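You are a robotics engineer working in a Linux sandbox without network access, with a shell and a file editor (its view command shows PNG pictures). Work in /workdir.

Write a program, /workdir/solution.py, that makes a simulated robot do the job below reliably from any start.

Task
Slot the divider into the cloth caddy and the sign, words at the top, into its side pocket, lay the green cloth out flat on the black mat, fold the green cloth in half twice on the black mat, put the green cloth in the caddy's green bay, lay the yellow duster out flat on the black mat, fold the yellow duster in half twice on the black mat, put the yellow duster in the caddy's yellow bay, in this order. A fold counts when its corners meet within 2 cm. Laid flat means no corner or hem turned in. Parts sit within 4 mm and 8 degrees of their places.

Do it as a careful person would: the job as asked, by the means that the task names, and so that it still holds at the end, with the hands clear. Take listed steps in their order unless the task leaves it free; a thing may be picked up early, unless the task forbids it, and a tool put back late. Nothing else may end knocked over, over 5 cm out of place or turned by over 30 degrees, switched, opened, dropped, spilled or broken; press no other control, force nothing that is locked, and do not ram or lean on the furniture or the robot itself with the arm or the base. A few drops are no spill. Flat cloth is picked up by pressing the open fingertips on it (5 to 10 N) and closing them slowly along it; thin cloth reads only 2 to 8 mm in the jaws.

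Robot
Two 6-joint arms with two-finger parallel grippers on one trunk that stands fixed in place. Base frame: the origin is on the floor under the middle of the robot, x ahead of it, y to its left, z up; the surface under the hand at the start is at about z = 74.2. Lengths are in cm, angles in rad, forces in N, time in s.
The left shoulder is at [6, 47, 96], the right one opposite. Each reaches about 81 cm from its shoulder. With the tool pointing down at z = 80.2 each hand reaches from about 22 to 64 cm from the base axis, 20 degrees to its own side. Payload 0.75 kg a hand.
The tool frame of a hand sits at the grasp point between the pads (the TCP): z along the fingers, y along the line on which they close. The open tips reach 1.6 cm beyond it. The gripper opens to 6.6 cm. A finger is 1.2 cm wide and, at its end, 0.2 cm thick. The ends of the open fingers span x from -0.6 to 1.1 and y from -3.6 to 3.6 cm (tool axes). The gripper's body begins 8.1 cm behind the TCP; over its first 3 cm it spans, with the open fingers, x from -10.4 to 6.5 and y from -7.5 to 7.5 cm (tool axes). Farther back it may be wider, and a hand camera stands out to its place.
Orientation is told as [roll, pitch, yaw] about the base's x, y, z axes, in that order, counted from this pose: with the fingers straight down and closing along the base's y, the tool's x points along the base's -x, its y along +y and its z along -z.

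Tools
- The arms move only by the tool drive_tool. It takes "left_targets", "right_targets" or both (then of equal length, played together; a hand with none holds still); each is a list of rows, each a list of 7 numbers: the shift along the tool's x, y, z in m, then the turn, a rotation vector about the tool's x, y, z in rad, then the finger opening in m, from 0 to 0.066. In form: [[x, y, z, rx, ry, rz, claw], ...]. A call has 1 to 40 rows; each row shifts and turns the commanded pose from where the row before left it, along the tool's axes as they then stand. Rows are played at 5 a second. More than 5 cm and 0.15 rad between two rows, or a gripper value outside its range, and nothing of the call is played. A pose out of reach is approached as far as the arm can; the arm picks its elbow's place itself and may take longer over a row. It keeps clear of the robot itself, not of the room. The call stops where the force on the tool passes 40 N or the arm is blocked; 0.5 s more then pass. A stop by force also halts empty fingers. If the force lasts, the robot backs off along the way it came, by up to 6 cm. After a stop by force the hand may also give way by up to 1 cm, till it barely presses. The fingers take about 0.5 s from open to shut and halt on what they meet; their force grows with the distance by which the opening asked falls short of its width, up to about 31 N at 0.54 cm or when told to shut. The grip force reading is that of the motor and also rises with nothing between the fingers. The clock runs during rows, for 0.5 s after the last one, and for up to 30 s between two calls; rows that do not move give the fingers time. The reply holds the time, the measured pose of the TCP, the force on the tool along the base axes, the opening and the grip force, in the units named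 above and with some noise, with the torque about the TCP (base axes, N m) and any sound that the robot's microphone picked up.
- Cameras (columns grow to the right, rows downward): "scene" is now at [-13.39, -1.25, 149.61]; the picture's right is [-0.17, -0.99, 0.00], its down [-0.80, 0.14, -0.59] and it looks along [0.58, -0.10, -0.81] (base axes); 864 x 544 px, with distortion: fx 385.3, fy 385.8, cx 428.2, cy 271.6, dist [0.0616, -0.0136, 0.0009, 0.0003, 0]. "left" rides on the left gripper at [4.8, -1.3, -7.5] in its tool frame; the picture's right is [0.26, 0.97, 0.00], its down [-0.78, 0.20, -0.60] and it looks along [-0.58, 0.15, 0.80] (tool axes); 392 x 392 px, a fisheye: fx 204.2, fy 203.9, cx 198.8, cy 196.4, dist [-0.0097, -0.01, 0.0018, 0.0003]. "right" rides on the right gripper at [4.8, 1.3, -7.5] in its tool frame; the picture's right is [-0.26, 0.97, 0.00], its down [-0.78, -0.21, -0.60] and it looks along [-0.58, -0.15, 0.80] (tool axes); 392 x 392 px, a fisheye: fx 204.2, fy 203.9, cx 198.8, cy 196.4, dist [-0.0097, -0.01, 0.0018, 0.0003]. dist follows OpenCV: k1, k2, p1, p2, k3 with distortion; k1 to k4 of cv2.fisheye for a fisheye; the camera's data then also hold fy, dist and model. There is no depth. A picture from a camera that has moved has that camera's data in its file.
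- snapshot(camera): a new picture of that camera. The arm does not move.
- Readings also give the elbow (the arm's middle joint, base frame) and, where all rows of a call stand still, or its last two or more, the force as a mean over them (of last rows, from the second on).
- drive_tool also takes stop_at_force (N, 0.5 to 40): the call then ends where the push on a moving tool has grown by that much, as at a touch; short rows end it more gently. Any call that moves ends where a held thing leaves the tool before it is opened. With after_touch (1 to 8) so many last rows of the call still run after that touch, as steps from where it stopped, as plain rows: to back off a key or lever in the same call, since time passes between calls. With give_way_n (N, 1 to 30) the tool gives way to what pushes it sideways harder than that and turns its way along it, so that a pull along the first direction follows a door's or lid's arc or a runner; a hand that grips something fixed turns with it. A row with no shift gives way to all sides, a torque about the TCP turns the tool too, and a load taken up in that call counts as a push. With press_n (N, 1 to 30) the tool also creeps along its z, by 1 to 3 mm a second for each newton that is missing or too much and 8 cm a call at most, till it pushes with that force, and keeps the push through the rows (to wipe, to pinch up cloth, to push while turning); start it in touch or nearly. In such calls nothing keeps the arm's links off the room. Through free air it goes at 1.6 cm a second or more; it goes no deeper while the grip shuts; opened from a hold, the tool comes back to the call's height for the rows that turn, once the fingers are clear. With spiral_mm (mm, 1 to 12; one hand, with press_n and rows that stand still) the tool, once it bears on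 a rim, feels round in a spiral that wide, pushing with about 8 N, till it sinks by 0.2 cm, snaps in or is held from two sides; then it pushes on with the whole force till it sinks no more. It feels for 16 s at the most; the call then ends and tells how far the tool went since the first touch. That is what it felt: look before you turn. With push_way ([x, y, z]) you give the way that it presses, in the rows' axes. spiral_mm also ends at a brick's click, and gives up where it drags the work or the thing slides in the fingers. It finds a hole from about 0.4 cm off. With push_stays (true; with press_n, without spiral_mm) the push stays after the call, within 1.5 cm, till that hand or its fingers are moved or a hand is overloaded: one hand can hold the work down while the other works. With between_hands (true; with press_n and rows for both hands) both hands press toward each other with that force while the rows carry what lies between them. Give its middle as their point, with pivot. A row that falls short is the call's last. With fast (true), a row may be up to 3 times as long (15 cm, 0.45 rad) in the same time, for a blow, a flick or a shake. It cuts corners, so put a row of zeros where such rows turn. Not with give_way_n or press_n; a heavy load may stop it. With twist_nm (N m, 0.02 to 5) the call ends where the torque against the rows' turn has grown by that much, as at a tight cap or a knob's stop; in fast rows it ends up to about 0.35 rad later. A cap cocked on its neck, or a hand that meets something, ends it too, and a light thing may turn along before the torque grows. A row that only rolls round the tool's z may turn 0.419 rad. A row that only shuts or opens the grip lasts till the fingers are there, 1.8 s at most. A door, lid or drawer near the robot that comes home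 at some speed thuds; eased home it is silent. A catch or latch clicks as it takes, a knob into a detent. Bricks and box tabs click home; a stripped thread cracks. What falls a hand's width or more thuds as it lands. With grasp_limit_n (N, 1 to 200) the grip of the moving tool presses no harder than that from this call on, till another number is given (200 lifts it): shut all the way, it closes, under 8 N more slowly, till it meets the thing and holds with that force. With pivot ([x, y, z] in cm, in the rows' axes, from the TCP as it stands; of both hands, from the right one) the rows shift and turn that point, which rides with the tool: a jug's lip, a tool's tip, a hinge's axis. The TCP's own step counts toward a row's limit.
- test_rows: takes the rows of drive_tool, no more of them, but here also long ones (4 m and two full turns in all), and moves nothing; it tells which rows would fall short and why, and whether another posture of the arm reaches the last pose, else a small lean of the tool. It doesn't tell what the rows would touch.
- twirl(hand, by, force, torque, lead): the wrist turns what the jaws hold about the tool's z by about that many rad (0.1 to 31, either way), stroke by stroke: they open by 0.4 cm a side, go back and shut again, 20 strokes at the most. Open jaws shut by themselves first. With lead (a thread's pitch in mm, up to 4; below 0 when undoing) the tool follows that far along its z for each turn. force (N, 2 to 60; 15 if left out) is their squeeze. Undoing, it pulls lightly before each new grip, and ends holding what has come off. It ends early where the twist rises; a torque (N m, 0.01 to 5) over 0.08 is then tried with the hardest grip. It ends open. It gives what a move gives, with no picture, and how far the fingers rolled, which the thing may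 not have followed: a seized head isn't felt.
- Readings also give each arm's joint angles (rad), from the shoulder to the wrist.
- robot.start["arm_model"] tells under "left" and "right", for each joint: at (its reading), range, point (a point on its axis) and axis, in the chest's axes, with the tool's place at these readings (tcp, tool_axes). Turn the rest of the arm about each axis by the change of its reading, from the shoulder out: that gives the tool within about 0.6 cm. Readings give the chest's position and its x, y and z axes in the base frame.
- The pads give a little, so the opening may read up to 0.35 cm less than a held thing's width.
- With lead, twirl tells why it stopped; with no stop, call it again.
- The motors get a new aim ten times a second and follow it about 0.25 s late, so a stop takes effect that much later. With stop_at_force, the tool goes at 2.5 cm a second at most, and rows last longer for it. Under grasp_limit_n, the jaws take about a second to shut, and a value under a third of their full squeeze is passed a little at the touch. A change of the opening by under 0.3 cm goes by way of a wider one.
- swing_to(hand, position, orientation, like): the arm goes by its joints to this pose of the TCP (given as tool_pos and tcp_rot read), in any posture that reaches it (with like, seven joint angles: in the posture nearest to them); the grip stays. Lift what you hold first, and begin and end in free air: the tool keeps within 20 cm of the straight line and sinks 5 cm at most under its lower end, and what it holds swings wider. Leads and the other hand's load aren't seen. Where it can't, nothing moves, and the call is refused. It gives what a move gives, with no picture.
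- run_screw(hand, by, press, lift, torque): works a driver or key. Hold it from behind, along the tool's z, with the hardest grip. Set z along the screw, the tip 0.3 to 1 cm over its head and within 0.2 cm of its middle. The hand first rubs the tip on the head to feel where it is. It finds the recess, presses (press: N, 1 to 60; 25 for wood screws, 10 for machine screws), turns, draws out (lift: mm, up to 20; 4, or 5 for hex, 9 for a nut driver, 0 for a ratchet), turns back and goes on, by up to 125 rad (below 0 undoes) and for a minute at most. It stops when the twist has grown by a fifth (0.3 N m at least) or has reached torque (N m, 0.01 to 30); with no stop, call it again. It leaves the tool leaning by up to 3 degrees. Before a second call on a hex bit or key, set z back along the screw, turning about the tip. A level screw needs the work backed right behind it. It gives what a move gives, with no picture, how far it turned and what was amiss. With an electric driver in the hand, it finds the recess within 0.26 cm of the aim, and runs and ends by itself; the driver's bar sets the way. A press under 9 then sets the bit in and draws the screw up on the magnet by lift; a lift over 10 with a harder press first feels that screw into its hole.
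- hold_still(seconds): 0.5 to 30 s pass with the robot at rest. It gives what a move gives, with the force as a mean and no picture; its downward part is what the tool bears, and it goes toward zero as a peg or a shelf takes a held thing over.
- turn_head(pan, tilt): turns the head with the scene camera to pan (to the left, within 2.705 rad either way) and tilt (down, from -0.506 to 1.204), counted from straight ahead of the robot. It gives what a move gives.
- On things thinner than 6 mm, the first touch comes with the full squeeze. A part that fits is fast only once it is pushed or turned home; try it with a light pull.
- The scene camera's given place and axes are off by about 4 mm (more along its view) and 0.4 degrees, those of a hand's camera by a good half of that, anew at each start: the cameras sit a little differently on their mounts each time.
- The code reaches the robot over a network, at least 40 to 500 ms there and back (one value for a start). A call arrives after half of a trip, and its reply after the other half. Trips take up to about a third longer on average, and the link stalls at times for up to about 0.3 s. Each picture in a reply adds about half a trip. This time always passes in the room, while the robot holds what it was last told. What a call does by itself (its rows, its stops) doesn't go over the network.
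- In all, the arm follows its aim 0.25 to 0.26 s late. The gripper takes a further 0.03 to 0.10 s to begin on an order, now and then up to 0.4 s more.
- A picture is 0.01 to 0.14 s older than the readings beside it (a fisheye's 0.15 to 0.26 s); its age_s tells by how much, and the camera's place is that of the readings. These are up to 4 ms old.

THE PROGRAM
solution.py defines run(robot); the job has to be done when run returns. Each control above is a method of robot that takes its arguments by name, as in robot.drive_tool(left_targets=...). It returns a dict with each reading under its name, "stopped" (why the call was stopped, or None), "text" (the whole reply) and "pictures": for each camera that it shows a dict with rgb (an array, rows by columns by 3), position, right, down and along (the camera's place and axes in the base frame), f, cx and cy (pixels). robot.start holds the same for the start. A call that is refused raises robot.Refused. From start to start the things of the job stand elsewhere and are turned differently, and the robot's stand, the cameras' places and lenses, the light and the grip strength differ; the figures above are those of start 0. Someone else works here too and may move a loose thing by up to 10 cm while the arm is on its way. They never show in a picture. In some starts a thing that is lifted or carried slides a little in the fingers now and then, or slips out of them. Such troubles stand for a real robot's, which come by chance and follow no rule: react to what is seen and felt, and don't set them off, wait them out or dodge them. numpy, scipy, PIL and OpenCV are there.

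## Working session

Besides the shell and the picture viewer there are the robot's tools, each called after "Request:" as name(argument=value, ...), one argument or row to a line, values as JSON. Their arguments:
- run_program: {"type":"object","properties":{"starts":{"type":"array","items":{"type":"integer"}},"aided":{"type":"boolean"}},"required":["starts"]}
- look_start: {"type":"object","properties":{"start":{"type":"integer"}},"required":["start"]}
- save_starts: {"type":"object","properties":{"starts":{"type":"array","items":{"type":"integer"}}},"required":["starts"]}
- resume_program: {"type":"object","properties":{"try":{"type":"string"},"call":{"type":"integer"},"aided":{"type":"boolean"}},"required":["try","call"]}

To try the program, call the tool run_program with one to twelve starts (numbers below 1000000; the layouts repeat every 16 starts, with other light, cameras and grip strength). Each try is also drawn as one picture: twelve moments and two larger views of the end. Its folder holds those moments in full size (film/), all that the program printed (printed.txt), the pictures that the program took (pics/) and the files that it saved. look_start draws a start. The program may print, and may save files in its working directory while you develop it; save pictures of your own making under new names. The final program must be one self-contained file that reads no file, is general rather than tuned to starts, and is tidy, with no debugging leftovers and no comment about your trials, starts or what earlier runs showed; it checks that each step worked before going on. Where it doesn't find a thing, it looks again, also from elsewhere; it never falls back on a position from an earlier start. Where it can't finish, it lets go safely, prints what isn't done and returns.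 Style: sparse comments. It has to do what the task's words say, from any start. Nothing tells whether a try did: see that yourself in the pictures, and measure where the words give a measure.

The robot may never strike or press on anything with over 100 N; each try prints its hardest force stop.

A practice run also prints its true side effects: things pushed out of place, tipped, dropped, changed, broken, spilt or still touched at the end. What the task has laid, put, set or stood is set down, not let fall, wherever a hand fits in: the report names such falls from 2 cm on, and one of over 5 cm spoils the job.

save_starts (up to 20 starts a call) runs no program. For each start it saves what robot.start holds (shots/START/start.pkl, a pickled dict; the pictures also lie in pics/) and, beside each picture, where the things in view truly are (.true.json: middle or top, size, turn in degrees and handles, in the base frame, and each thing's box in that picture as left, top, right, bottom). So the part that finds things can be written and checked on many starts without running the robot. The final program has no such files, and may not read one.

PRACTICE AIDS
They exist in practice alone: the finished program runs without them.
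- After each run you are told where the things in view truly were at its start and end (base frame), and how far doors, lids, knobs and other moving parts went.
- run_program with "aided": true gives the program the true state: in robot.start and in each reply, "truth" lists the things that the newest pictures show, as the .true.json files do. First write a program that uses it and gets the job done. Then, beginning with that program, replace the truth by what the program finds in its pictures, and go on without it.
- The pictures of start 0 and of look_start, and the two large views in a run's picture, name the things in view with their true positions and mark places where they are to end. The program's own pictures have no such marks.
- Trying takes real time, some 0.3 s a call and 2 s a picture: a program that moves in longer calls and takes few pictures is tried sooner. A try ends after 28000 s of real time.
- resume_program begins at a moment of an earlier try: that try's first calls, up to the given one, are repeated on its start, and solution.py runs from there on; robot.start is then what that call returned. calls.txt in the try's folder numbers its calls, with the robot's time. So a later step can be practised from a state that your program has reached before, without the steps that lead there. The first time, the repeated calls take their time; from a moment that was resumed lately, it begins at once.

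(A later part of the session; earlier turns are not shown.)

```bash
cd /workdir; cat src/g_hands.py
```

```text
BITE = 2.7
PINCH_OPENING = 4.5
HOVER = 5.0
LEANS = (0.1, 0.0, 0.2, -0.1, 0.3, -0.2, 0.4, -0.3, 0.5, -0.4, 0.6, -0.5)
DECK, DECK_SIZE = Pose([0, 0, 60]), (31, 80, 62)
HAND_BLOCKS = (((0, 0, -0.7), (2.4, 8, 4.6)), ((0, 0, -5.5), (4, 12.9, 5.2)), ((0, 0, -9.8), (7, 15, 3.4)),
               ((-6.8, 0, -11), (7.6, 6, 5.9)), ((5, 0, -7.7), (3, 5.4, 2.6)), ((0, 0, -17), (6, 7, 12)))


class Mishap(Exception):
    """The cloth slipped, or was not where it had been seen."""


class Pinch:
    """A place for the open fingertips; the hand's picture is checked within radius of point."""

    def __init__(self, arm, pose, point, radius, along=None, cost=0.0):
        self.arm, self.pose, self.point, self.radius, self.along, self.cost = arm, pose, point, radius, along, cost
        self.outer, self.offset, self.bite = 0.0, 0.0, BITE


def gap(*hands):
    """Clearance between two hands, each given as its arm and pose."""
    return min(box_distance(pose @ arm.body(pose.grip), other @ Pose(centre), size)
               for (arm, pose), (_, other) in (hands, hands[::-1]) for centre, size in HAND_BLOCKS)


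def cant_towards(direction, facing, cant):
    return cant * np.sign(direction @ left_of(heading(facing)))


class Hands:
    """Seeing, pinching, carrying and letting go of cloth."""

    def __init__(self, world):
        self.world, self.rig = world, world.rig
        self.held, self.missed = {}, []

    def seen(self, view, colour, plan, z):
        return sample(cloth_share(view, colour), view.project(at(plan.xy, z)), np.nan)

    def watch(self):
        """The head's picture, with the free hands out of the way."""
        self.stand_by()
        view = self.world.overview()
        self.world.track_caddy(view)
        return view

    def outline(self, view, colour, height):
        """The cloth in an overview, or None."""
        world, plan = self.world, self.world.plan
        label = plan.fill(rectangle(world.bay(colour), LABEL_SIZE, 0.8))
        mask = (self.seen(view, colour, plan, SURFACE + height) > 0.45) & ~label
        for blob in blobs(morph(mask, cv2.MORPH_CLOSE, 1), 700):
            if world.table[blob].mean() > 0.4:
                return Outline(plan, ndi.binary_fill_holes(blob), SURFACE + height)
        return None

    @staticmethod
    def apart(arm, view, colour):
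        """How far the cloth is from a hand's fingertips, across the view."""
        tip = arm.pose.tip
        pixels = np.sort(np.linalg.norm(np.argwhere(view.classes == colour)[:, ::-1] - view.project(tip), axis=1))
        return pixels[10] * norm(tip - view.pos) / view.focal[0] if len(pixels) > 10 else np.inf

    def snagged(self, view, colour):
        """The open hand on whose fingertip the cloth has caught, or None."""
        for arm in self.rig.arms:
            if arm not in self.held and self.apart(arm, view, colour) < 3:
                self.insist({arm: arm.goal.raised(12)}, 15, rest=2)
                if self.apart(arm, self.world.overview(), colour) < 3:
                    return arm
        return None

    def find(self, view, colour, height=0.15):
        """The cloth's outline; the head looks around if the view does not show it."""
        outline = self.outline(view, colour, height)
        empty = [arm for arm in self.held if outline is None or self.apart(arm, view, colour) > 9]
        if empty:
            self.let_go(*empty)
            raise Mishap("it does not show at the fingers")
        if outline is None:
            self.rig.park()
            for pan, tilt in ((0.0, 0.0), (0.45, 0.0), (-0.45, 0.0), (0.0, 0.25)):
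                self.world.glance(pan, tilt)
                outline = outline or self.outline(self.world.overview(), colour, height)
            self.world.glance(0.0, 0.0)
        if outline is None:
            raise Trouble("the cloth is nowhere in sight")
        return outline

    def room(self, arm, pose):
        """Clearance of a hand from the caddy, the wall and the robot."""
        world, points = self.world, pose @ arm.body(pose.grip)
        return min(world.caddy_gap(points), world.mat.pos[0] + 30 - points[:, 0].max(), box_distance(points, DECK, DECK_SIZE))

    def fitting(self, arm, tip, yaw, opening, cant=0.0, leans=LEANS):
        """Poses with the open fingertips at tip that the arm reaches and has room for."""
        other, fingers = self.rig.other(arm), tip + np.outer(np.linspace(-0.5, 0.5, 7) * opening, at(left_of(heading(yaw)), 0.0))
        if self.world.caddy_gap(fingers) < 0.8:
            return
        for lean in leans:
            pose = tips_at(tip, hand_axes(yaw, lean, cant), opening)
            if arm.reaches(pose.raised(-0.7), pose, slack=0.4) and arm.reaches(pose.raised(HOVER + 1)) and self.room(arm, pose) > 0.8:
                if other not in self.held or gap((arm, pose), (other, other.goal.opened(0.0))) > 3.0:
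                    yield abs(lean - 0.05) + 0.1 * abs(arm.roll(pose)), pose

    def edge_pinches(self, arm, outline, corner, ahead, offsets=(1.5, 2.2, 3.0, 4.0, 5.0)):
        """Ways of pinching an edge beside a corner with one fingertip on the cloth, the best first."""
        along = corner.ahead if ahead else corner.behind
        found = []
        for skew in (0, 0.2, -0.2, 0.4, -0.4):
            across = heading(angle_of(along) + skew + (np.pi / 2 if ahead else -np.pi / 2))
            for offset in offsets:
                rim = outline.rim(corner.xy + offset * along, across)
                if rim is not None and outline.inside(rim + BITE * across) > 1.0:
                    break
            else:
                continue
            tip = at(rim + (BITE - PINCH_OPENING / 2) * across, SURFACE)
            if box_distance(tip[None], self.world.caddy, TRAY_SIZE) < 0 or tip[0] < self.world.edge + 2:
                continue
            extra = 2 * abs(skew) + 0.3 * abs(offset - offsets[0]) + sum(norm(rim - spot) < 3 for spot in self.missed)
            for flip in (0, np.pi):
                for cost, pose in islice(self.fitting(arm, tip, angle_of(along) + skew + flip, PINCH_OPENING), 4):
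                    pinch = Pinch(arm, pose, rim, 5.5, heading(angle_of(along) + skew), cost + extra + 0.1 * flip)
                    pinch.outer, pinch.offset = -np.sign(across @ pose.axes[:2, 1]), offset
                    found.append(pinch)
        return sorted(found, key=lambda p: p.cost)

    def ridge_pinches(self, arm, tip, along, radius, opening=4.0, leans=LEANS, flips=(0, np.pi), cant=0.0):
        """Ways of raising a ridge that runs through tip, with both fingertips on the cloth, the best first."""
        found = [Pinch(arm, pose, tip[:2], radius, along, cost + 0.1 * flip) for flip in flips
                 for cost, pose in islice(self.fitting(arm, tip, angle_of(along) + flip, opening, cant * np.cos(flip), leans), 5)]
        return sorted(found, key=lambda p: p.cost)

    @staticmethod
    def together(first, second, least=3.5):
        pairs = sorted(product(first[:12], second[:12]), key=lambda p: p[0].cost + p[1].cost)
        return next((list(pair) for pair in pairs if gap(*((p.arm, p.pose) for p in pair)) > least), None)

    def hover(self, poses, height=SURFACE + 12):
        """Brings hands to poses by a way above the things on the table."""
        paths = {}
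        for arm, pose in poses.items():
            here = arm.goal
            far = norm((here.pos - pose.pos)[:2]) > 3 or abs(wrap(here.facing - pose.facing)) > 0.5
            away = here.raised(far * max(height - here.tip[2], 0), arm.aim.grip)
            above = (pose.raised(far * max(z - pose.tip[2], 0)) for z in height - np.arange(8))
            paths[arm] = [away if arm.reaches(away) else arm.reaching(away.tip, away.facing, grip=away.grip),
                          next(filter(arm.reaches, above), pose), pose]
        self.carry(paths, 24, rest=1)

    def locate(self, pinch, outline, colour, follow):
        """How far the hand is to move by its own picture; unless it is to follow the cloth, that is only checked."""
        arm, point = pinch.arm, pinch.point
        view = self.world.close_up(arm, learn=False)
        own = view.tool.twist_to(arm.pose) * [1, 1, 0, 0, 0, 1]
        if not pinch.radius:
            return own
        other = self.rig.other(arm)
        body = other.pose @ other.body(other.width)
        body = body[(body - view.pos) @ view.axes[:, 2] > 1]
        if len(body) > 2:
            cv2.fillConvexPoly(view.classes, cv2.convexHull(view.project(body).astype(np.int32)), 0)
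        patch = Plan(point - pinch.radius, point + pinch.radius, 0.2 + pinch.radius / 100)
        share = self.seen(view, colour, patch, outline.z)
        known = np.isfinite(share) & (np.linalg.norm(patch.xy - point, axis=-1) < pinch.radius)
        known &= np.abs(outline.inside(patch.xy)) < (5.5 if pinch.radius < 6 else 2.0)
        if known.sum() < 200:
            return own
        shift = np.zeros(2)
        for step, count in ((0.3, 8), (0.06, 4)):
            shifts = shift + step * np.array(list(product(range(-count, count + 1), repeat=2)))
            expected = np.clip(0.5 + 3 * outline.inside(patch.xy[known] - shifts[:, None]), 0, 1)
            misfit = np.abs(expected - share[known]).mean(1) + 0.008 * (shifts ** 2).sum(1)
            shift = shifts[misfit.argmin()]
        if misfit.min() > 0.25 - 0.05 * follow or norm(shift) > (2.6 if follow and misfit.min() < 0.12 else 1.8):
            self.missed.append(point)
            raise Mishap("it is not where it was seen")
        return own + np.r_[shift, 0, 0, 0, 0] * follow

    def reach_for(self, pinches, outline, colour, exact):
        """Brings the open fingertips onto the cloth."""
        self.hover({p.arm: p.pose.raised(HOVER) for p in pinches})
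        for p in pinches:
            p.pose = p.pose.twisted(self.locate(p, outline, colour, not exact))
        self.carry({p.arm: p.pose.raised(1.5) for p in pinches}, 10, rest=1)
        self.rig.settle(*(p.arm for p in pinches), within=0.2, angle=0.012 if exact else 0.025, rounds=2 + exact, weights=(1, 1, 0.4))
        self.carry({p.arm: p.pose.raised(-0.3) for p in pinches}, 4)
        for _ in range(3 * exact):
            misses = {p: at(p.pose.tip - p.arm.pose.tip, 0.0) for p in pinches}
            off = [p for p, miss in misses.items() if abs(miss @ p.pose.axes[:, 1]) > 0.08 or norm(miss) > 0.5]
            if not off:
                break
            self.carry({p.arm: p.pose.raised(1.5) for p in off}, 8)
            for p in off:
                p.arm.trim[:3] += 0.8 * misses[p]
            self.carry({p.arm: [p.pose.raised(1.5), p.pose.raised(-0.3)] for p in off}, 4)

    def rub(self, arms, openings, force, shifts=None):
        """Presses the fingertips down while they open or close."""
        touch = {arm: arm.aim.raised(arm.read.pos[2] - arm.aim.pos[2]) for arm in arms}
        stopped = self.rig.play({arm: [Pose(p.pos, p.axes, p.grip, (force + 2) * k) for k in (0.4, 0.7, 1, 1)]
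                                 for arm, p in touch.items()})
        rows = {}
        for arm, p in touch.items():
            push, way = force + 2 + np.clip(force - arm.force[2], -5, 5), np.zeros(3) if shifts is None else shifts[arm]
            # the slight sway keeps the rows at their pace
            rows[arm] = [Pose(p.pos + p.axes[:, 0] * 0.012 * (k % 2) + way * (grip - openings[0]), p.axes, grip, push) for k, grip in enumerate(openings)]
        return stopped or self.rig.play(rows)

    def nip(self, pinches, force, shifts=None):
        """Closes the fingertips along the cloth, going on if it springs free on the way."""
        arms, opening = [p.arm for p in pinches], pinches[0].pose.grip
        for _ in range(6):
            stopped = self.rub(arms, np.r_[np.linspace(opening, 0, int(2 * opening) + 2), 0, 0], force, shifts)
            opening = min(arm.width for arm in arms)
            if "left the tool" not in (stopped or "") or opening < 0.1:
                break
        return stopped

    def take(self, pinches, outline, colour, force=11.0, exact=False):
        self.reach_for(pinches, outline, colour, exact)
        self.grasped(pinches, self.nip(pinches, force))

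    def grasped(self, pinches, stopped):
        for p in pinches:
            self.held[p.arm] = p
        self.missed += [p.point for p in pinches]
        self.check(stopped)
        self.carry({p.arm: p.arm.pose.raised(2.5, 0.0) for p in pinches}, 8)
        self.missed = []

    def check(self, stopped):
        lost = [arm for arm in self.held if arm.width < 0.05 or "left the tool" in (stopped or "") and f"({arm.name} hand)" in stopped]
        for arm in lost:
            del self.held[arm]
        if lost or stopped:
            raise Mishap("it slipped" if lost else stopped)

    def carry(self, paths, speed, **options):
        self.check(self.rig.move(paths, speed, **options))

    def insist(self, paths, speed, **options):
        """A motion that is taken up again after a stop."""
        for _ in range(3):
            if not self.rig.move(paths, speed, **options):
                break

    def let_go(self, *arms):
        """Sets pinched edges down: the inner fingertip stays while the outer one strokes the hem out."""
        if not arms:
            return
        self.rig.move({arm: arm.goal.raised(SURFACE + 0.1 + 0.3 * arm.width - arm.goal.tip[2]) for arm in arms}, 8, stop_at_force=18)
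        paths = {}
        for arm in arms:
            here, pinch = arm.goal, self.held.pop(arm)
            opening = pinch.bite + 0.8
            opened = here.shifted((unit(at(here.axes[:, 1], 0.0)) * pinch.outer + UP * abs(here.axes[2, 1])) * opening / 2, opening)
            paths[arm] = [opened, opened.raised(2.5), opened.raised(5.0, 6.0)]
        self.insist(paths, 10, grip_speed=4.5)

    def stroke(self, pinches, outline, colour):
        """Smooths corners: the inner fingertip holds the cloth while the outer one slides out over the corner."""
        arms = [p.arm for p in pinches]
        self.reach_for(pinches, outline, colour, False)
        shifts = {p.arm: p.pose.axes[:, 1] * np.sign(p.pose.axes[:2, 1] @ p.along) / 2 for p in pinches}
        self.rub(arms, np.r_[0.6, 0.6, np.linspace(0.6, 6.2, 9), 6.2], 11, shifts)
        self.insist({arm: arm.goal.raised(4.0) for arm in arms}, 10)

    def lift_free(self):
        paths = {arm: [arm.goal.raised(0.5, max(arm.aim.grip, 3.0)), arm.goal.raised(max(SURFACE + 8 - arm.goal.tip[2], 0.5), PINCH_OPENING)]
                 for arm in self.rig.arms if arm not in self.held}
        if paths:
            self.insist(paths, 10)

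    def recover(self):
        """Sets down on the mat whatever is still held."""
        mat = self.world.mat.pos
        self.lift_free()
        for _ in range(2):
            try:
                self.stand_by()
                paths = {}
                for arm in self.held:
                    here, end = arm.goal, mat[:2] + (4, arm.side * (12 if len(self.held) > 1 else 3))
                    if here.tip[2] > SURFACE + 3.5 or box_distance(here.tip[None], self.world.mat, (*MAT_SIZE, 9)) > 0:
                        paths[arm] = [arm.reaching(at(xy, z), here.facing, 0.1, grip=0.0) for xy, z in
                                      ((here.tip, max(here.tip[2], SURFACE + 18)), (end - (12, 0), SURFACE + 22), (end, SURFACE + 2))]
                if paths:
                    self.carry(paths, 15)
                break
            except Mishap:
                continue
        self.let_go(*self.held)

    def stand_by(self):
        """Takes the free hands out of the head's view of the mat."""
        poses = {}
        for arm in self.rig.arms:
            pose = tips_at(np.array([self.world.mat.pos[0] - 11, arm.side * 36, SURFACE + 19]), hand_axes(-arm.side * 1.0), PINCH_OPENING)
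            if arm not in self.held and norm(arm.goal.pos - pose.pos) > 3:
                poses[arm] = pose
        if poses:
            self.hover(poses)

    def pair(self, middle, span, facings, angle=np.pi / 2, cant=0.0):
        """Poses of both hands holding a line; cant turns the fingers towards the robot."""
        reach, poses = at(heading(angle), 0.0) * span / 2, []
        for arm, facing in zip(self.rig.arms, facings):
            lean = (0.15 + max(24 - span, 0) * 0.045) * np.cos(facing - angle - (arm.side + 1) * np.pi / 2)
            poses.append(arm.reaching(middle + arm.side * reach, facing, lean, cant_towards(-heading(0.0), facing, cant), 0.0, 1.3))
        return poses

    def both(self, pairs, speed, **options):
        self.carry(dict(zip(self.rig.arms, zip(*pairs))), speed, **options)

    def span(self):
        return norm(self.rig.left.pose.tip - self.rig.right.pose.tip)

    def hang(self, middle, span):
        """Lifts what both hands hold and brings it across in front of the robot; gives the hands' headings."""
        arms = self.rig.arms
        a, b = (arm.goal.tip for arm in arms)
        start, angle = (a + b) / 2, angle_of(a - b)
        facings, turns = np.array([arm.goal.facing for arm in arms]), np.zeros(2)
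        for k, arm in enumerate(arms):
            # each hand turns its part of the cloth towards the other hand, the way that its last joint allows
            end = wrap(facings[k] - arm.side * np.pi / 2 - angle_of(self.held[arm].along) - arm.bearing(middle))
            turns[k] = end - wrap(facings[k] - arm.bearing(arm.goal.pos)) + arm.bearing(middle) - arm.bearing(arm.goal.pos)
        self.both([self.pair(at(start + (middle - start) * share, start[2] + (middle[2] - start[2]) * rise), span,
                             facings + turns * share, angle + wrap(np.pi / 2 - angle) * share)
                   for share, rise in ((0.05, 0.3), (0.2, 0.6), (0.5, 0.85), (0.8, 0.97), (1, 1))], 18, rest=1)
        return facings + turns

    def over_edge(self, length, end, height):
        """Way (x, z, share of the cant) that draws a hanging cloth over the table's edge, which combs it straight."""
        edge, low = self.world.edge, max(0.45 * length, 6.5)
        return [(x, SURFACE + z, cant) for x, z, cant in (
            (edge - 3.5, length + 3, 0.5), (edge - 3.5, low, 1), (edge + 4, 0.6 * low, 1), (end - 4, height + 1, 1), (end, height, 1))]
```

```bash
cd /workdir; cat dev/dbg.py; cat dev/mm.py; cat src/f_outline.py; ls runs/096_start133 | head -100 | tr '\n' ' '
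```

```text
import pickle, time, os, json, sys, builtins
np.set_printoptions(precision=2, suppress=True, linewidth=170, legacy='1.25')
def P(*a):
    with open('log.txt','a') as f: builtins.print(*a, file=f)
def print(*a): P('M PRINT t%d'%ROBOT[0].time,*a)
class _Counting:
    def __init__(self,robot): self._r=robot; self.n=0; self.truth={}; self.start=robot.start; self.Refused=robot.Refused; self.time=robot.start.get('time',0)
    def __getattr__(self,name):
        f=getattr(self._r,name)
        def g(**k):
            self.n+=1
            r=f(**k)
            self.time=r.get('time',self.time)
            for t in r.get('truth') or []: self.truth[t['name']]=t
            return r
        return g
ROBOT=[None]; TOP=[None]; WALL=time.time()
START=int(re.findall(r'start(\d+)',os.getcwd()+'start0')[0])
class X: until=99999
VARY={}
def guarded(fn):
    def run(robot):
        import traceback
        ROBOT[0]=_Counting(robot)
        try: fn(ROBOT[0])
        except Exception: P(traceback.format_exc()); builtins.print('CRASH')
    return run
def T(name): return ROBOT[0].truth.get({GREEN:'green cloth',YELLOW:'yellow duster'}.get(name,name))
_k=[0]
def save(name,im):
    _k[0]+=1; cv2.imwrite(f'd{ROBOT[0].n:04d}_{_k[0]:03d}_{name}.png',np.ascontiguousarray(im[:,:,::-1]))
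def dots(im,px,c=(255,0,255),r=1):
    for q in np.reshape(px,(-1,2)):
        if abs(q).max()<5000: cv2.circle(im,(int(round(q[0])),int(round(q[1]))),r,c,-1)
    return im
def my_corners(w,c):
    t=T(c); m=T('black mat')
    if t is None or m is None: return None
    return np.array(t['own_corners'])+at(w.mat.pos[:2]-np.array(m['top'])[:2],0.0)
def keep(v,c,colour,tag):
    with open(f'h{ROBOT[0].n:04d}_{tag}.pkl','wb') as f: pickle.dump(({k:x for k,x in v.__dict__.items() if k!='tool'},c,colour),f)
def record(f,tag,**k):
    c=my_corners(f.world,f.colour)
    d=dict(tag=tag,n=ROBOT[0].n,t=ROBOT[0].time,colour='gy'[f.colour==YELLOW],c=None if c is None else np.round(c,2).tolist(),X={k:getattr(X,k) for k in VARY},tips=[np.round(a.pose.tip,2).tolist() for a in f.rig.arms],w=[a.width for a in f.rig.arms],**k)
    with open('rec.jsonl','a') as g: builtins.print(json.dumps(d),file=g)
def measure(f,tag,o=None):
    c=my_corners(f.world,f.colour); t=T(f.colour)
    box=None if o is None else np.round(sorted(cv2.minAreaRect(o.points.astype(np.float32))[1]),2)
    fill=None if o is None else round(o.area/box[0]/box[1],3)
    if c is None: return P('M','gy'[f.colour==YELLOW],tag,ROBOT[0].n,'t%d'%ROBOT[0].time,'box',box,fill)
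    if tag[:4]=='flat': r='open %.2f sides %s z %s'%(t['lies_open'],np.round([norm(c[k]-c[k-1]) for k in range(4)],1),np.round(c[:,2]-74.2,1))
    elif tag=='f1':
        pairs=min((((0,1),(2,3)),((0,3),(1,2))),key=lambda p:sum(norm(c[a]-c[b]) for a,b in p))
        pairs=sorted([sorted([c[a],c[b]],key=lambda q:q[2]) for a,b in pairs],key=lambda p:-p[0][1])
        r='WORST %.1f '%max(norm(a-b) for a,b in pairs)+' '.join(str(np.round(b-a,1)) for a,b in pairs)
    else:
        d=c[np.argsort(c[:,2])]
        r='XY %.1f 3d %.1f '%(max(norm((a-b)[:2]) for a in c for b in c),max(norm(a-b) for a in c for b in c))+' '.join(str(np.round(q-d[0],1)) for q in d[1:])
    ref=f.world.mat.pos if tag!='stow' else f.world.bay(f.colour).pos
    P('M','gy'[f.colour==YELLOW],tag,ROBOT[0].n,'t%d'%ROBOT[0].time,r,'box',box,fill,'at',np.round((c.mean(0)-ref)[:2],1))
    record(f,tag,box=None if box is None else box.tolist(),fill=fill)
def hook(cls,name,before=None,after=None):
    raw=cls.__dict__[name]; static=isinstance(raw,staticmethod); fn=raw.__func__ if static else raw
    def wrapped(*a,**k):
        if before: before(*a,**k)
        r=fn(*a,**k)
        if after:
            try: after(r,*a,**k)
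            except Exception as e: P('HOOK FAILED',name,repr(e))
        return r
    setattr(cls,name,staticmethod(wrapped) if static else wrapped)
def _play(r,rig,*a,**k):
    x=[l for l in rig.reply['text'].split('\n') if not l.startswith(('left_','right_','chest','head','time','stops so')) and 'joints allow' not in l and "row's line" not in l]
    if x or 'refused' in (r or ''): P('   !',ROBOT[0].n,rig.reply['time'],x,r if 'refused' in (r or '') else '')
hook(Rig,'play',after=_play)
def _until(*a,**k):
    if ROBOT[0].time>X.until: raise Trouble('time')
def _find(o,h,v,colour,*a):
    w=h.world; t=T(colour)
    P('LOOK',ROBOT[0].n,'t',ROBOT[0].time,'wall',round(time.time()-WALL),'held',[a.name for a in h.held],'area',round(o.area/28**2,2),t and (t['lies_open'],t['own_corners']),'apart',[round(float(h.apart(a,v,colour)),1) for a in h.rig.arms])
    sub=Plan(o.centre-23,o.centre+23,46/320); im=sample(v.rgb,v.project(at(sub.xy,SURFACE))).copy()
    for q in o.corners: cv2.circle(im,tuple(int(x) for x in sub.cell(q.xy)[::-1]),int(3+6*q.quality),(255,0,0),1)
    c=my_corners(w,colour)
    if c is not None: dots(im,sub.cell(c)[:,::-1],r=2)
    save('look',im[::-1,::-1]); keep(v,c,colour,'look')
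hook(Hands,'watch',before=_until); hook(Hands,'find',after=_find)
hook(Hands,'snagged',after=lambda r,h,v,c: r and (save('snag',v.rgb),P('M SNAG',r.name,ROBOT[0].n)))
hook(Hands,'grasped',before=lambda h,ps,st:[P('   pinched',p.arm.name,p.arm.width,'at',p.point,p.arm.pose.tip-p.pose.tip,p.arm.force,ROBOT[0].time) for p in ps])
hook(Hands,'nip',after=lambda r,h,ps,force,*a:P('   nip',force,[p.arm.width for p in ps],[h.rig.reply.get(p.arm.name+'_finger_force') for p in ps]))
hook(Hands,'locate',after=lambda r,h,p,*a:P('   locate',p.arm.name,r[:2]))
hook(Folder,'advance',before=lambda f:TOP.__setitem__(0,f))
def _square(r,sp,o):
    if r[0] is not None: measure(TOP[0],'flat%d'%sp.smoothed,o); P('M   short',r[1])
hook(Spreader,'square',after=_square)
hook(Folder,'judge',before=lambda f,o:f.folds and measure(f,'f%d'%f.folds,o))
_cu=World.close_up
def close_up(self,*a,**k):
    self.last=_cu(self,*a,**k); return self.last
World.close_up=close_up
def _above(o,f,xy,z):
    tag='stow' if norm(xy-f.world.bay(f.colour).pos[:2])<0.01 else 'f2h'
    v=f.world.last; c=my_corners(f.world,f.colour); keep(v,c,f.colour,'above')
    sub=Plan(xy-13,xy+13,26/320); im=sample(v.rgb,v.project(at(sub.xy,z))).copy()
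    if o is not None: dots(im,sub.cell(o.points[::2])[:,::-1],(255,0,0),0)
    if c is not None: dots(im,sub.cell(v.on_plane(v.project(c),z))[:,::-1],r=2)
    save(tag,im[::-1,::-1]); measure(f,tag,o)
hook(Folder,'from_above',after=_above)
hook(Folder,'way_into_bay',after=lambda r,f,o,arm:P('M   way',f.world.bay(f.colour).inverse()@r[0][-1].tip,round(f.hands.room(arm,r[0][-1]),1)))
hook(Fitter,'look',after=lambda r,f:P('M plates',ROBOT[0].n,ROBOT[0].time,[None if p.pose is None else p.pose.pos for p in f.plates]))
hook(Fitter,'strayed',after=lambda r,f,p,v:r and P('M STRAYED',p.name,ROBOT[0].n))
for _n in ('draw_out','spread','smooth','unhook','carry_on'): hook(Spreader,_n,before=lambda *a,_n=_n,**k:P('   >',_n,ROBOT[0].n))
import sys,glob,re,os,cv2,numpy as np
runs,pat,cols,scale=sys.argv[1].split(','),sys.argv[2],int(sys.argv[3]),float(sys.argv[4])
only=sys.argv[5].split(',') if len(sys.argv)>5 else None
fs=[f for r in runs for d in sorted(glob.glob(f'/workdir/runs/{r}_*')) if not only or d.split('start')[1] in only for f in sorted(glob.glob(d+'/d*.png'),key=lambda f:[int(x) for x in re.findall(r'\d+',os.path.basename(f))[:2]]) if re.search(pat,os.path.basename(f))]
S=int(320*scale); rows=-(-len(fs)//cols); out=np.zeros((max(rows,1)*S,cols*S,3),np.uint8)
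for k,f in enumerate(fs):
    im=cv2.imread(f); s=S/max(im.shape[:2]); im=cv2.resize(im,None,fx=s,fy=s,interpolation=cv2.INTER_AREA if s<1 else cv2.INTER_CUBIC)[:S,:S].copy()
    cv2.putText(im,f.split('/')[3].split('start')[1]+' '+re.sub(r'_\d+_',' ',os.path.basename(f)[1:-4]),(2,12),0,0.42,(255,0,255),1)
    out[k//cols*S:k//cols*S+im.shape[0],k%cols*S:k%cols*S+im.shape[1]]=im
cv2.imwrite('/workdir/v/a.png',out); print(len(fs))


class Corner:
    """A convex point of an outline, with the directions of the edges that leave it."""

    def __init__(self, outline, index):
        self.index = index
        lines, bend = [], 0.0
        for way in (1, -1):
            points = outline.stretch(index + 3 * way, index + 15 * way)
            middle = points.mean(0)
            _, spread, axes = np.linalg.svd(points - middle)
            lines.append((middle, axes[0] * np.sign(axes[0] @ (points[-1] - points[0]))))
            bend += spread[1] / np.sqrt(len(points))
        (a, self.ahead), (b, self.behind) = lines
        self.angle = float(np.arccos(np.clip(self.ahead @ self.behind, -1, 1)))
        self.xy = outline.points[index]
        meet = a + self.ahead * np.linalg.lstsq(np.c_[self.ahead, -self.behind], b - a, rcond=None)[0][0]
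        blunt = norm(meet - self.xy)
        if blunt < 0.8:
            self.xy = meet
        self.inward = unit(self.ahead + self.behind)
        self.quality = float(np.exp(-((self.angle - np.pi / 2) / 0.4) ** 2 - (blunt / 0.9) ** 2 - (bend / 0.25) ** 2))
        self.sharpness = float(np.clip((2.2 - outline.wedge(index)) / 0.8, 0, 1))


class Outline:
    """A cloth seen from above; its points run anticlockwise, a grid step apart."""

    def __init__(self, plan, mask, z):
        self.plan, self.mask, self.z = plan, mask, z
        self.area = mask.sum() * plan.step ** 2
        self.centre = plan.xy[mask].mean(0)
        self.field = plan.distance(~mask) - plan.distance(mask)
        rim = max(cv2.findContours(mask.astype(np.uint8), cv2.RETR_EXTERNAL, cv2.CHAIN_APPROX_NONE)[0], key=len)
        points = ndi.gaussian_filter1d(plan.low + rim[:, 0, ::-1] * plan.step, 1.0, axis=0, mode="wrap")
        if cv2.contourArea(points.astype(np.float32), True) < 0:
            points = points[::-1]
        points = np.vstack([points, points[:1]])
        way = np.r_[0, np.cumsum(np.linalg.norm(np.diff(points, axis=0), axis=1))]
        self.points = np.stack([np.interp(np.arange(0, way[-1], plan.step), way, p) for p in points.T], 1)
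        into, onward = self.points - np.roll(self.points, 8, 0), np.roll(self.points, -8, 0) - self.points
        turning = wrap(np.arctan2(onward[:, 1], onward[:, 0]) - np.arctan2(into[:, 1], into[:, 0]))
        peaks = (turning == ndi.maximum_filter1d(turning, 15, mode="wrap")) & (turning > 0.45)
        self.corners = [Corner(self, int(k)) for k in np.flatnonzero(peaks)]

    def stretch(self, first, last):
        way = 1 if last >= first else -1
        return self.points[np.arange(first, last + way, way) % len(self.points)]

    def wedge(self, index):
        a, tip, b = self.points[(index + np.array([-8, 0, 8])) % len(self.points)]
        return float(np.arccos(np.clip(unit(a - tip) @ unit(b - tip), -1, 1)))

    def corner_near(self, xy, within=3.0):
        near = [c for c in self.corners if norm(c.xy - xy) < within]
        return min(near, key=lambda c: norm(c.xy - xy) - 2 * c.sharpness, default=None)

    def between(self, a, b):
        return self.stretch(a.index, a.index + (b.index - a.index) % len(self.points))

    def inside(self, xy):
        """Distance from the rim, negative outside."""
        return self.plan.value(self.field, xy, -9.0)

    def between_rims(self, xy, way):
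        """How far along way from xy the cloth begins and ends, on a few lines side by side."""
        steps = np.arange(-30, 30, 0.1)
        lines = (self.inside(xy + aside * left_of(way) + np.outer(steps, way)).ravel() > 0 for aside in np.arange(-3, 3.1, 1.0))
        return np.array([steps[line][[0, -1]] for line in lines if line.any()])

    def rim(self, xy, inward):
        """Where a line coming inward past xy first meets the cloth."""
        line = xy + np.outer(np.arange(-3.5, 4, 0.1), inward)
        depth = self.inside(line)
        enters = np.flatnonzero((depth[:-1] <= 0) & (depth[1:] > 0))
        return line[enters[0]] + 0.05 * inward if len(enters) else None


def cloth_share(view, colour):
    """For each pixel, how much of it the cloth covers; NaN where the fingers hide the view."""
    rgb = view.rgb.astype(np.float32) * (TABLE_COLOUR / view.balance).astype(np.float32)
    rough = view.classes == colour
    core, rest = morph(rough, cv2.MORPH_ERODE, 1), ~morph(rough, cv2.MORPH_DILATE, 1) & (view.classes > 0)

    def nearby(where):
        weight = cv2.GaussianBlur(where.astype(np.float32), (0, 0), 1.5)[..., None]
        return cv2.GaussianBlur(rgb * where[..., None], (0, 0), 1.5) / np.maximum(weight, 1e-4), weight[..., 0] > 0.01

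    (cloth, has_cloth), (ground, has_ground) = nearby(core), nearby(rest)
    share = ((rgb - ground) * (cloth - ground)).sum(-1) / np.maximum(((cloth - ground) ** 2).sum(-1), 1)
    share = np.where(has_cloth & has_ground & ~core & ~rest, np.clip(share, 0, 1), rough)
    return np.where(view.classes > 0, share, np.nan).astype(np.float32)
calls.txt d0078_001_look.png d0090_002_look.png d0107_003_look.png d0118_004_look.png d0133_005_look.png d0147_006_look.png d0151_007_look.png d0162_008_look.png d0166_009_look.png d0177_010_look.png d0192_011_look.png d0209_012_look.png d0235_013_look.png d0251_014_look.png d0267_015_look.png d0278_016_look.png d0292_017_look.png d0311_018_look.png d0328_019_look.png d0345_020_look.png d0363_021_look.png d0380_022_look.png d0398_023_look.png d0426_024_look.png d0433_025_look.png d0440_026_look.png d0447_027_look.png d0454_028_look.png d0461_029_look.png d0468_030_look.png d0475_031_look.png d0482_032_look.png d0489_033_look.png d0496_034_look.png d0503_035_look.png d0510_036_look.png d0517_037_look.png d0524_038_look.png d0531_039_look.png d0538_040_look.png d0545_041_look.png d0552_042_look.png d0559_043_look.png d0566_044_look.png d0573_045_look.png d0580_046_look.png d0587_047_look.png d0594_048_look.png d0601_049_look.png d0608_050_look.png d0615_051_look.png d0622_052_look.png d0629_053_look.png d0636_054_look.png d0643_055_look.png d0650_056_look.png d0657_057_look.png d0664_058_look.png d0671_059_look.png d0678_060_look.png d0685_061_look.png d0692_062_look.png d0699_063_look.png d0706_064_look.png d0713_065_look.png d0720_066_look.png d0727_067_look.png d0734_068_look.png d0741_069_look.png film film.png h0078_look.pkl h0090_look.pkl h0107_look.pkl h0118_look.pkl h0133_look.pkl h0147_look.pkl h0151_look.pkl h0162_look.pkl h0166_look.pkl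 h0177_look.pkl h0192_look.pkl h0209_look.pkl h0235_look.pkl h0251_look.pkl h0267_look.pkl h0278_look.pkl h0292_look.pkl h0311_look.pkl h0328_look.pkl h0345_look.pkl h0363_look.pkl h0380_look.pkl h0398_look.pkl h0426_look.pkl h0433_look.pkl h0440_look.pkl h0447_look.pkl h0454_look.pkl 
```

```bash
cd /workdir; python dev/mm.py 096 'stow|f2h' 5 1.0 130,134
```

```text
8
```

View /workdir/v/a.png

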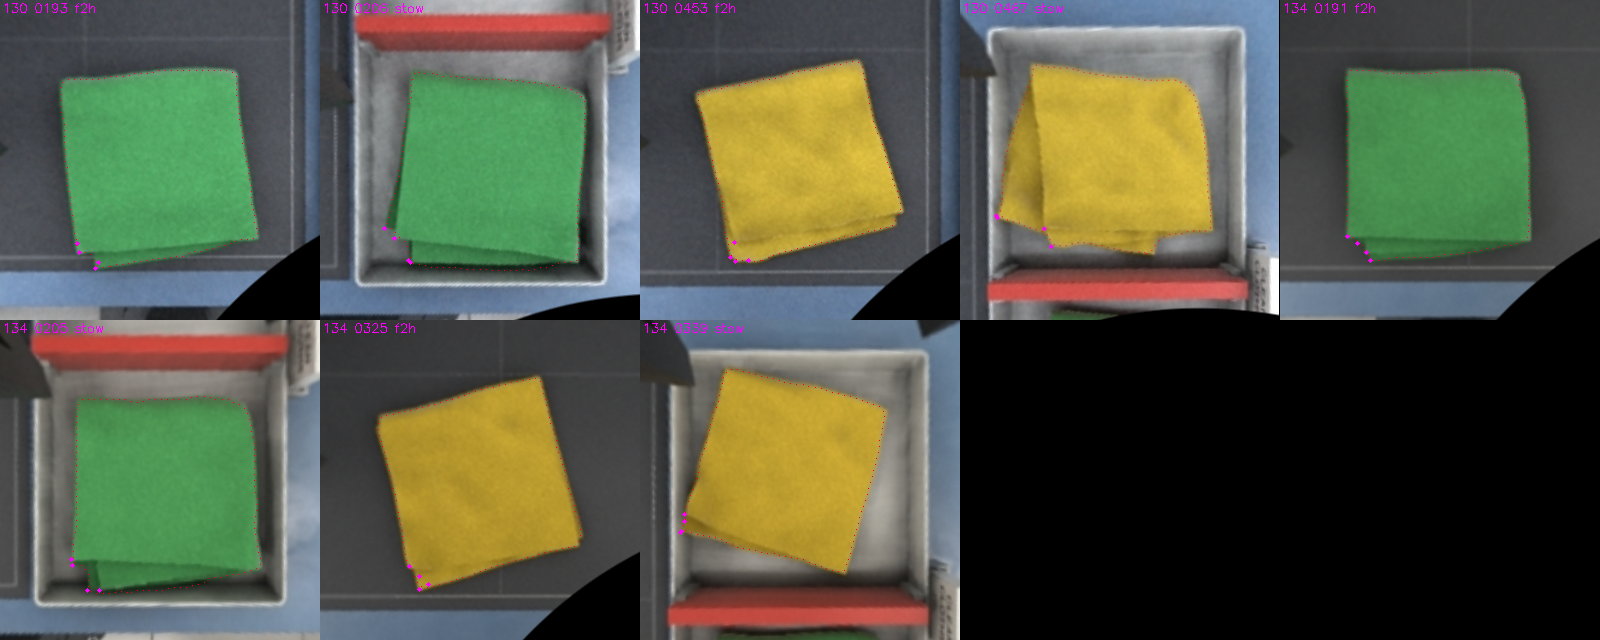

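```bash
cd /workdir; python dev/mm.py 096 'look' 9 0.62 129
```

```text
32
```

View /workdir/v/a.png

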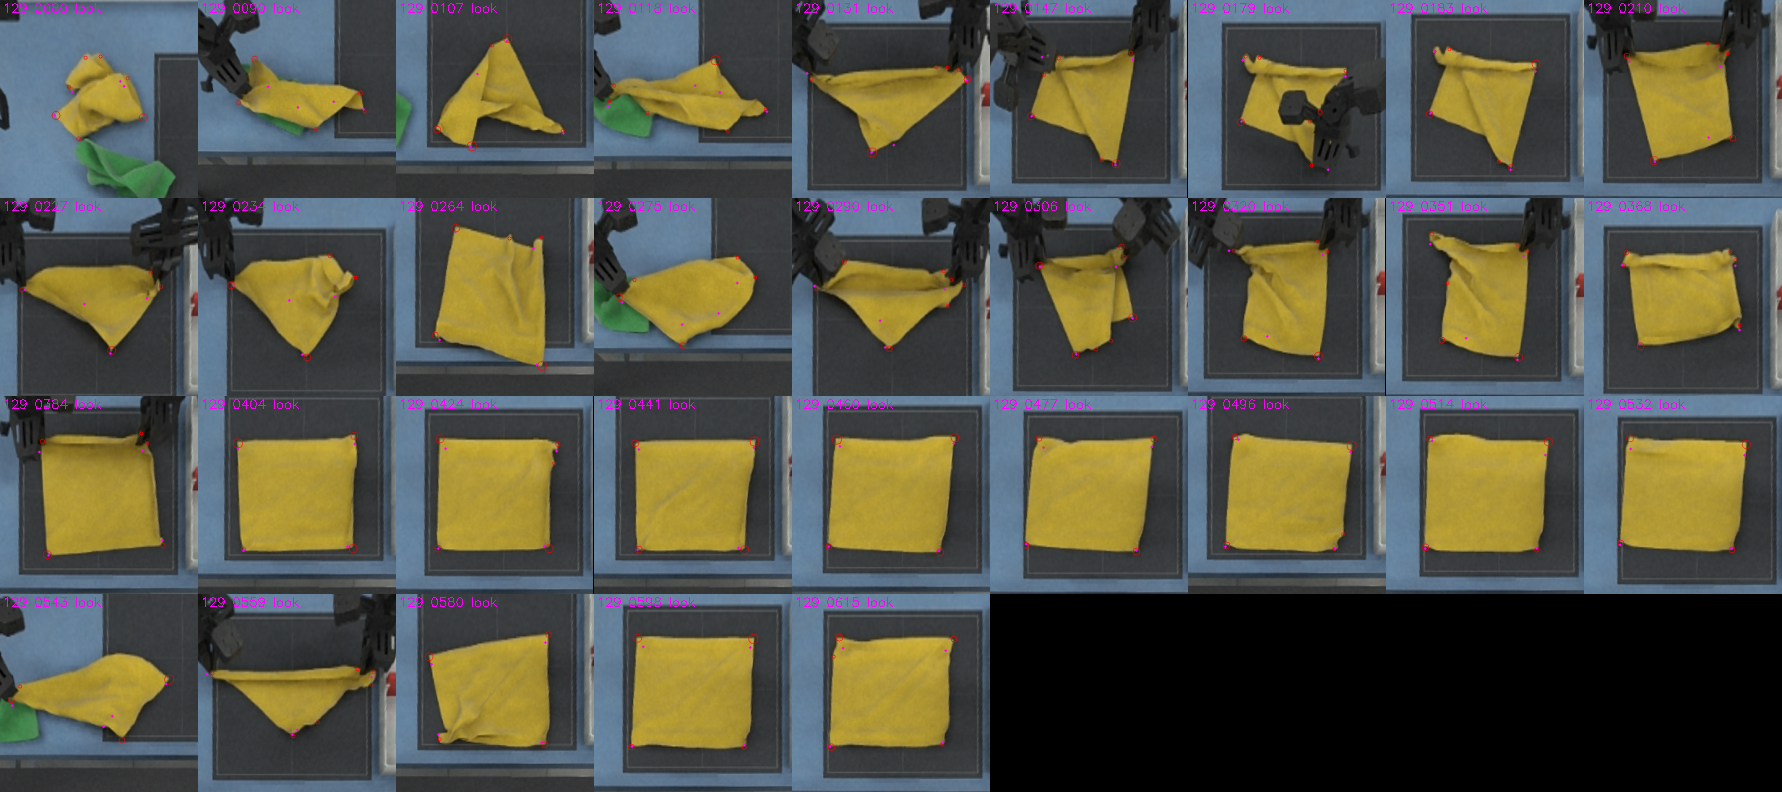

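```bash
cd /workdir; grep -v '^M plates' runs/096_start129/log.txt | cut -c1-150 | grep -E 'LOOK|>|nip|PRINT' | sed -E 's/\[\[.*//' | head -150
```

```text
M PRINT t73 Done: fit the divider
M PRINT t113 Done: fit the sign
LOOK 80 t 117.0 wall 106 held [] area 0.3 (0.31, 
   nip 11.0 [0.22] [32.4]
   > draw_out 87
LOOK 90 t 141.7 wall 158 held ['left'] area 0.29 (0.26, 
   nip 11.0 [0.15] [33.2]
   > spread 99
LOOK 107 t 180.9 wall 289 held [] area 0.43 (0.44, 
   nip 11.0 [0.22] [33.3]
   > draw_out 115
LOOK 118 t 206.3 wall 328 held ['left'] area 0.38 (0.39, 
   nip 11.0 [0.22] [32.7]
   > spread 126
LOOK 131 t 238.3 wall 427 held ['left', 'right'] area 0.48 (0.44, 
   nip 11.0 [0.22] [32.6]
   > spread 142
LOOK 147 t 276.4 wall 508 held ['left', 'right'] area 0.5 (0.51, 
   nip 11.0 [0.0, 0.67] [22.8, 19.2]
M PRINT t315 yellow duster: it slipped
   > carry_on 176
LOOK 179 t 320.1 wall 561 held ['right'] area 0.34 (0.5, 
LOOK 183 t 327.7 wall 572 held [] area 0.51 (0.5, 
   nip 11.0 [0.18, 0.85] [32.6, 32.1]
   nip 8.0 [0.55] [22.5]
   > spread 204
LOOK 210 t 384.7 wall 698 held ['left', 'right'] area 0.64 (0.62, 
   nip 11.0 [0.18] [32.9]
   > spread 220
LOOK 227 t 416.7 wall 774 held ['right', 'left'] area 0.45 (0.45, 
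M PRINT t424 yellow duster: it is not where it was seen
   > carry_on 231
LOOK 234 t 428.6 wall 802 held ['left'] area 0.49 (0.48, 
   nip 11.0 [0.67] [21.1]
   nip 8.0 [0.18] [33.0]
   > spread 256
LOOK 264 t 486.4 wall 930 held [] area 0.81 (0.82, 
   nip 11.0 [0.26] [13.0]
   > draw_out 272
LOOK 275 t 515.9 wall 997 held ['left'] area 0.51 (0.5, 
   nip 11.0 [0.22] [32.7]
   > spread 284
LOOK 290 t 545.7 wall 1115 held ['left', 'right'] area 0.46 (0.43, 
   nip 11.0 [0.33] [32.8]
   > spread 300
LOOK 306 t 579.5 wall 1234 held ['right', 'left'] area 0.44 (0.43, 
   nip 11.0 [0.22] [32.8]
   > spread 315
LOOK 320 t 617.1 wall 1367 held ['left', 'right'] area 0.59 (0.57, 
   nip 11.0 [0.0] [25.6]
M PRINT t653 yellow duster: it slipped
   > carry_on 347
LOOK 351 t 659.2 wall 1496 held ['right'] area 0.61 (0.6, 
   nip 11.0 [0.33] [7.9]
   > spread 360
LOOK 368 t 707.4 wall 1637 held [] area 0.62 (0.61, 
   nip 11.0 [0.74, 0.33] [24.5, 10.0]
   > spread 378
LOOK 384 t 747.0 wall 1739 held ['left', 'right'] area 0.88 (0.82, 
   nip 11.0 [0.18, 0.7] [32.9, 28.3]
   > spread 395
LOOK 404 t 791.8 wall 1825 held [] area 0.88 (0.89, 
   nip 11.0 [0.26, 0.18] [29.4, 31.2]
   > spread 416
LOOK 424 t 829.0 wall 2021 held [] area 0.86 (0.85, 
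   nip 11.0 [0.26, 0.7] [7.2, 15.6]
   > spread 433
LOOK 441 t 866.2 wall 2085 held [] area 0.85 (0.89, 
   nip 11.0 [0.48, 0.18] [10.0, 32.9]
   > spread 451
LOOK 460 t 912.0 wall 2151 held [] area 0.9 (0.9, 
   nip 11.0 [0.33, 0.3] [32.8, 33.0]
   > spread 469
LOOK 477 t 946.6 wall 2206 held [] area 0.88 (0.89, 
   nip 11.0 [0.18, 0.18] [32.7, 33.1]
   > spread 488
LOOK 496 t 982.8 wall 2263 held [] area 0.89 (0.9, 
   nip 11.0 [0.22, 0.96] [33.0, 33.1]
   > spread 506
LOOK 514 t 1017.4 wall 2317 held [] area 0.91 (0.9, 
   nip 11.0 [0.22, 0.78] [33.5, 29.5]
   > spread 524
LOOK 532 t 1056.0 wall 2376 held [] area 0.89 (0.88, 
   nip 11.0 [0.15] [33.0]
   > draw_out 540
LOOK 543 t 1081.2 wall 2414 held ['left'] area 0.49 (0.5, 
   nip 11.0 [0.81] [26.4]
   > spread 552
LOOK 559 t 1116.1 wall 2493 held ['left', 'right'] area 0.39 (0.38, 
   nip 11.0 [0.22] [15.1]
   > spread 569
LOOK 580 t 1166.6 wall 2587 held [] area 0.78 (0.8, 
   nip 11.0 [0.3, 0.33] [32.8, 32.8]
   > spread 590
LOOK 598 t 1202.0 wall 2653 held [] area 0.88 (0.88, 
   nip 11.0 [0.37, 0.3] [32.9, 33.5]
   > spread 607
LOOK 615 t 1239.5 wall 2723 held [] area 0.86 (0.85, 
   nip 11.0 [0.26, 0.22] [14.1, 4.9]
   > spread 624
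    if ROBOT[0].time>X.until: raise Trouble('time')
<run_path>.Trouble: time
```

```bash
cd /workdir; sed -n 404,445p runs/096_start129/calls.txt | cut -c1-250; sed -n '/LOOK 404/,/LOOK 532/p' runs/096_start129/log.txt | cut -c1-260
```

```text
404 791.9 s snapshot
405 795.6 s drive_tool
406 795.8 s snapshot
407 796.0 s snapshot
408 797.5 s drive_tool
409 798.6 s drive_tool
410 799.7 s drive_tool
411 801.0 s drive_tool
412 802.5 s drive_tool
413 806.2 s drive_tool
414 808.2 s drive_tool
415 809.7 s drive_tool
416 810.8 s drive_tool
417 814.3 s drive_tool
418 815.4 s drive_tool
419 817.9 s drive_tool
420 822.2 s drive_tool
421 823.3 s drive_tool
422 825.8 s drive_tool
423 829.0 s drive_tool
424 829.2 s snapshot
425 832.5 s drive_tool
426 832.6 s snapshot
427 832.9 s snapshot
428 834.3 s drive_tool
429 835.4 s drive_tool
430 836.7 s drive_tool
431 838.3 s drive_tool
432 846.8 s drive_tool
433 848.4 s drive_tool
434 851.4 s drive_tool
435 852.5 s drive_tool
436 855.6 s drive_tool
437 859.3 s drive_tool
438 860.8 s drive_tool
439 863.3 s drive_tool
440 866.2 s drive_tool
441 866.4 s snapshot
442 870.2 s drive_tool
443 870.4 s snapshot
444 870.7 s snapshot
445 872.1 s drive_tool
LOOK 404 t 791.8 wall 1825 held [] area 0.88 (0.89, [[30.6, 7.6, 75.6], [31.5, -16.6, 75.7], [55.4, -18.4, 74.3], [54.2, 8.8, 74.3]]) apart [32.4, 7.5]
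   locate left [-0.05 -0.23]
   locate right [-0.28  0.38]
   ! 413 806.2 ['stopped in row 10 (right hand): the held thing left the tool; the commanded pose is now the measured one'] 
   nip 11.0 [0.26, 0.18] [29.4, 31.2]
   pinched left 0.26 at [56.07  7.78] [-0.46 -0.02  0.47] [-1.6  1.   9.7] 809.7
   pinched right 0.18 at [ 57.38 -16.28] [-0.45  0.09  0.14] [ 7.3  5.1 11.4] 809.7
   > spread 416
LOOK 424 t 829.0 wall 2021 held [] area 0.86 (0.85, [[34.6, 8.8, 75.5], [35.2, -15.9, 75.7], [57.3, -18.8, 74.3], [57.9, 7.1, 74.3]]) apart [33.6, 7.3]
   locate left [ 0.07 -0.21]
   locate right [-0.09  0.04]
   nip 11.0 [0.26, 0.7] [7.2, 15.6]
   pinched left 0.26 at [34.65  7.6 ] [ 0.47 -0.13  0.27] [ 2.6 -2.1 10. ] 846.8
   pinched right 0.7 at [ 34.86 -15.26] [ 0.33 -0.12  0.28] [ 0.  -1.7 13.8] 846.8
   > spread 433
LOOK 441 t 866.2 wall 2085 held [] area 0.85 (0.89, [[30.8, 6.8, 75.9], [31.1, -16.6, 75.6], [54.5, -20.2, 74.3], [54.0, 6.5, 74.3]]) apart [33.5, 7.3]
   locate left [-0.33 -0.19]
   locate right [-0.22  0.06]
   nip 11.0 [0.48, 0.18] [10.0, 32.9]
   pinched left 0.48 at [56.1   6.28] [ 0.03 -0.52  0.56] [-3.2  1.5 11.2] 891.0
   pinched right 0.18 at [ 56.4 -18.5] [-0.22  0.04  0.03] [-0.6  1.1  9.5] 891.0
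   > spread 451
LOOK 460 t 912.0 wall 2151 held [] area 0.9 (0.9, [[34.5, 10.6, 75.6], [33.5, -15.0, 76.0], [58.4, -18.5, 74.3], [57.8, 8.0, 74.3]]) apart [31.2, 7.5]
   locate left [-0.45 -0.12]
   locate right [-1.16  0.04]
   nip 11.0 [0.33, 0.3] [32.8, 33.0]
   pinched left 0.33 at [59.89  7.65] [ 0.09 -0.55  0.55] [-2.6  2.7 11.9] 926.3
   pinched right 0.3 at [ 60.33 -16.87] [-0.1   0.2   0.26] [-0.4  0.5 12.2] 926.3
   > spread 469
LOOK 477 t 946.6 wall 2206 held [] area 0.88 (0.89, [[36.3, 11.3, 75.6], [34.9, -14.3, 76.1], [58.9, -17.9, 74.3], [58.7, 7.3, 74.3]]) apart [30.8, 7.3]
   locate left [ 0.02 -0.11]
   locate right [-0.12  0.24]
   ! 485 959.6 ['stopped in row 10 (left hand): the held thing left the tool; the commanded pose is now the measured one'] 
   nip 11.0 [0.18, 0.18] [32.7, 33.1]
   pinched left 0.18 at [36.15 10.25] [ 0.25 -0.17  0.28] [-1.6  2.1 11.1] 963.2
   pinched right 0.18 at [ 34.85 -12.48] [ 0.12 -0.18  0.17] [-1.7 -0.4  7.1] 963.2
   > spread 488
LOOK 496 t 982.8 wall 2263 held [] area 0.89 (0.9, [[31.3, 7.7, 75.4], [30.8, -17.8, 76.1], [53.3, -21.4, 74.3], [56.2, 4.6, 74.3]]) apart [34.4, 7.1]
   locate left [-0.45 -0.6 ]
   locate right [-0.15  0.01]
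   nip 11.0 [0.22, 0.96] [33.0, 33.1]
   pinched left 0.22 at [57.4   4.43] [-0.28 -0.41  0.5 ] [-1.7  1.3 12.4] 998.0
   pinched right 0.96 at [ 55.4 -19.8] [-0.51 -0.01  0.07] [-5.  -1.8 14.9] 998.0
   > spread 506
LOOK 514 t 1017.4 wall 2317 held [] area 0.91 (0.9, [[34.8, 10.7, 75.4], [34.9, -15.2, 76.2], [56.5, -17.3, 74.3], [59.8, 9.0, 74.3]]) apart [31.5, 7.3]
   locate left [-0.79 -0.74]
   locate right [-1.38  0.25]
   nip 11.0 [0.22, 0.78] [33.5, 29.5]
   pinched left 0.22 at [61.09  8.6 ] [-0.16 -0.47  0.61] [-1.8 -1.  13.1] 1036.6
   pinched right 0.78 at [ 60.15 -16.09] [-0.36  0.1   0.33] [ 2.3  0.7 13.5] 1036.6
   > spread 524
LOOK 532 t 1056.0 wall 2376 held [] area 0.89 (0.88, [[37.5, 11.3, 75.3], [36.6, -14.5, 76.2], [58.3, -17.6, 74.3], [59.7, 8.9, 74.3]]) apart [31.5, 7.4]
```

```bash
cd /workdir; python dev/mm.py 096 'look' 10 0.56 134,130 ; cp v/a.png v/b.png; python dev/mm.py 096 'look' 10 0.56 127,135
```

```text
61
66
```

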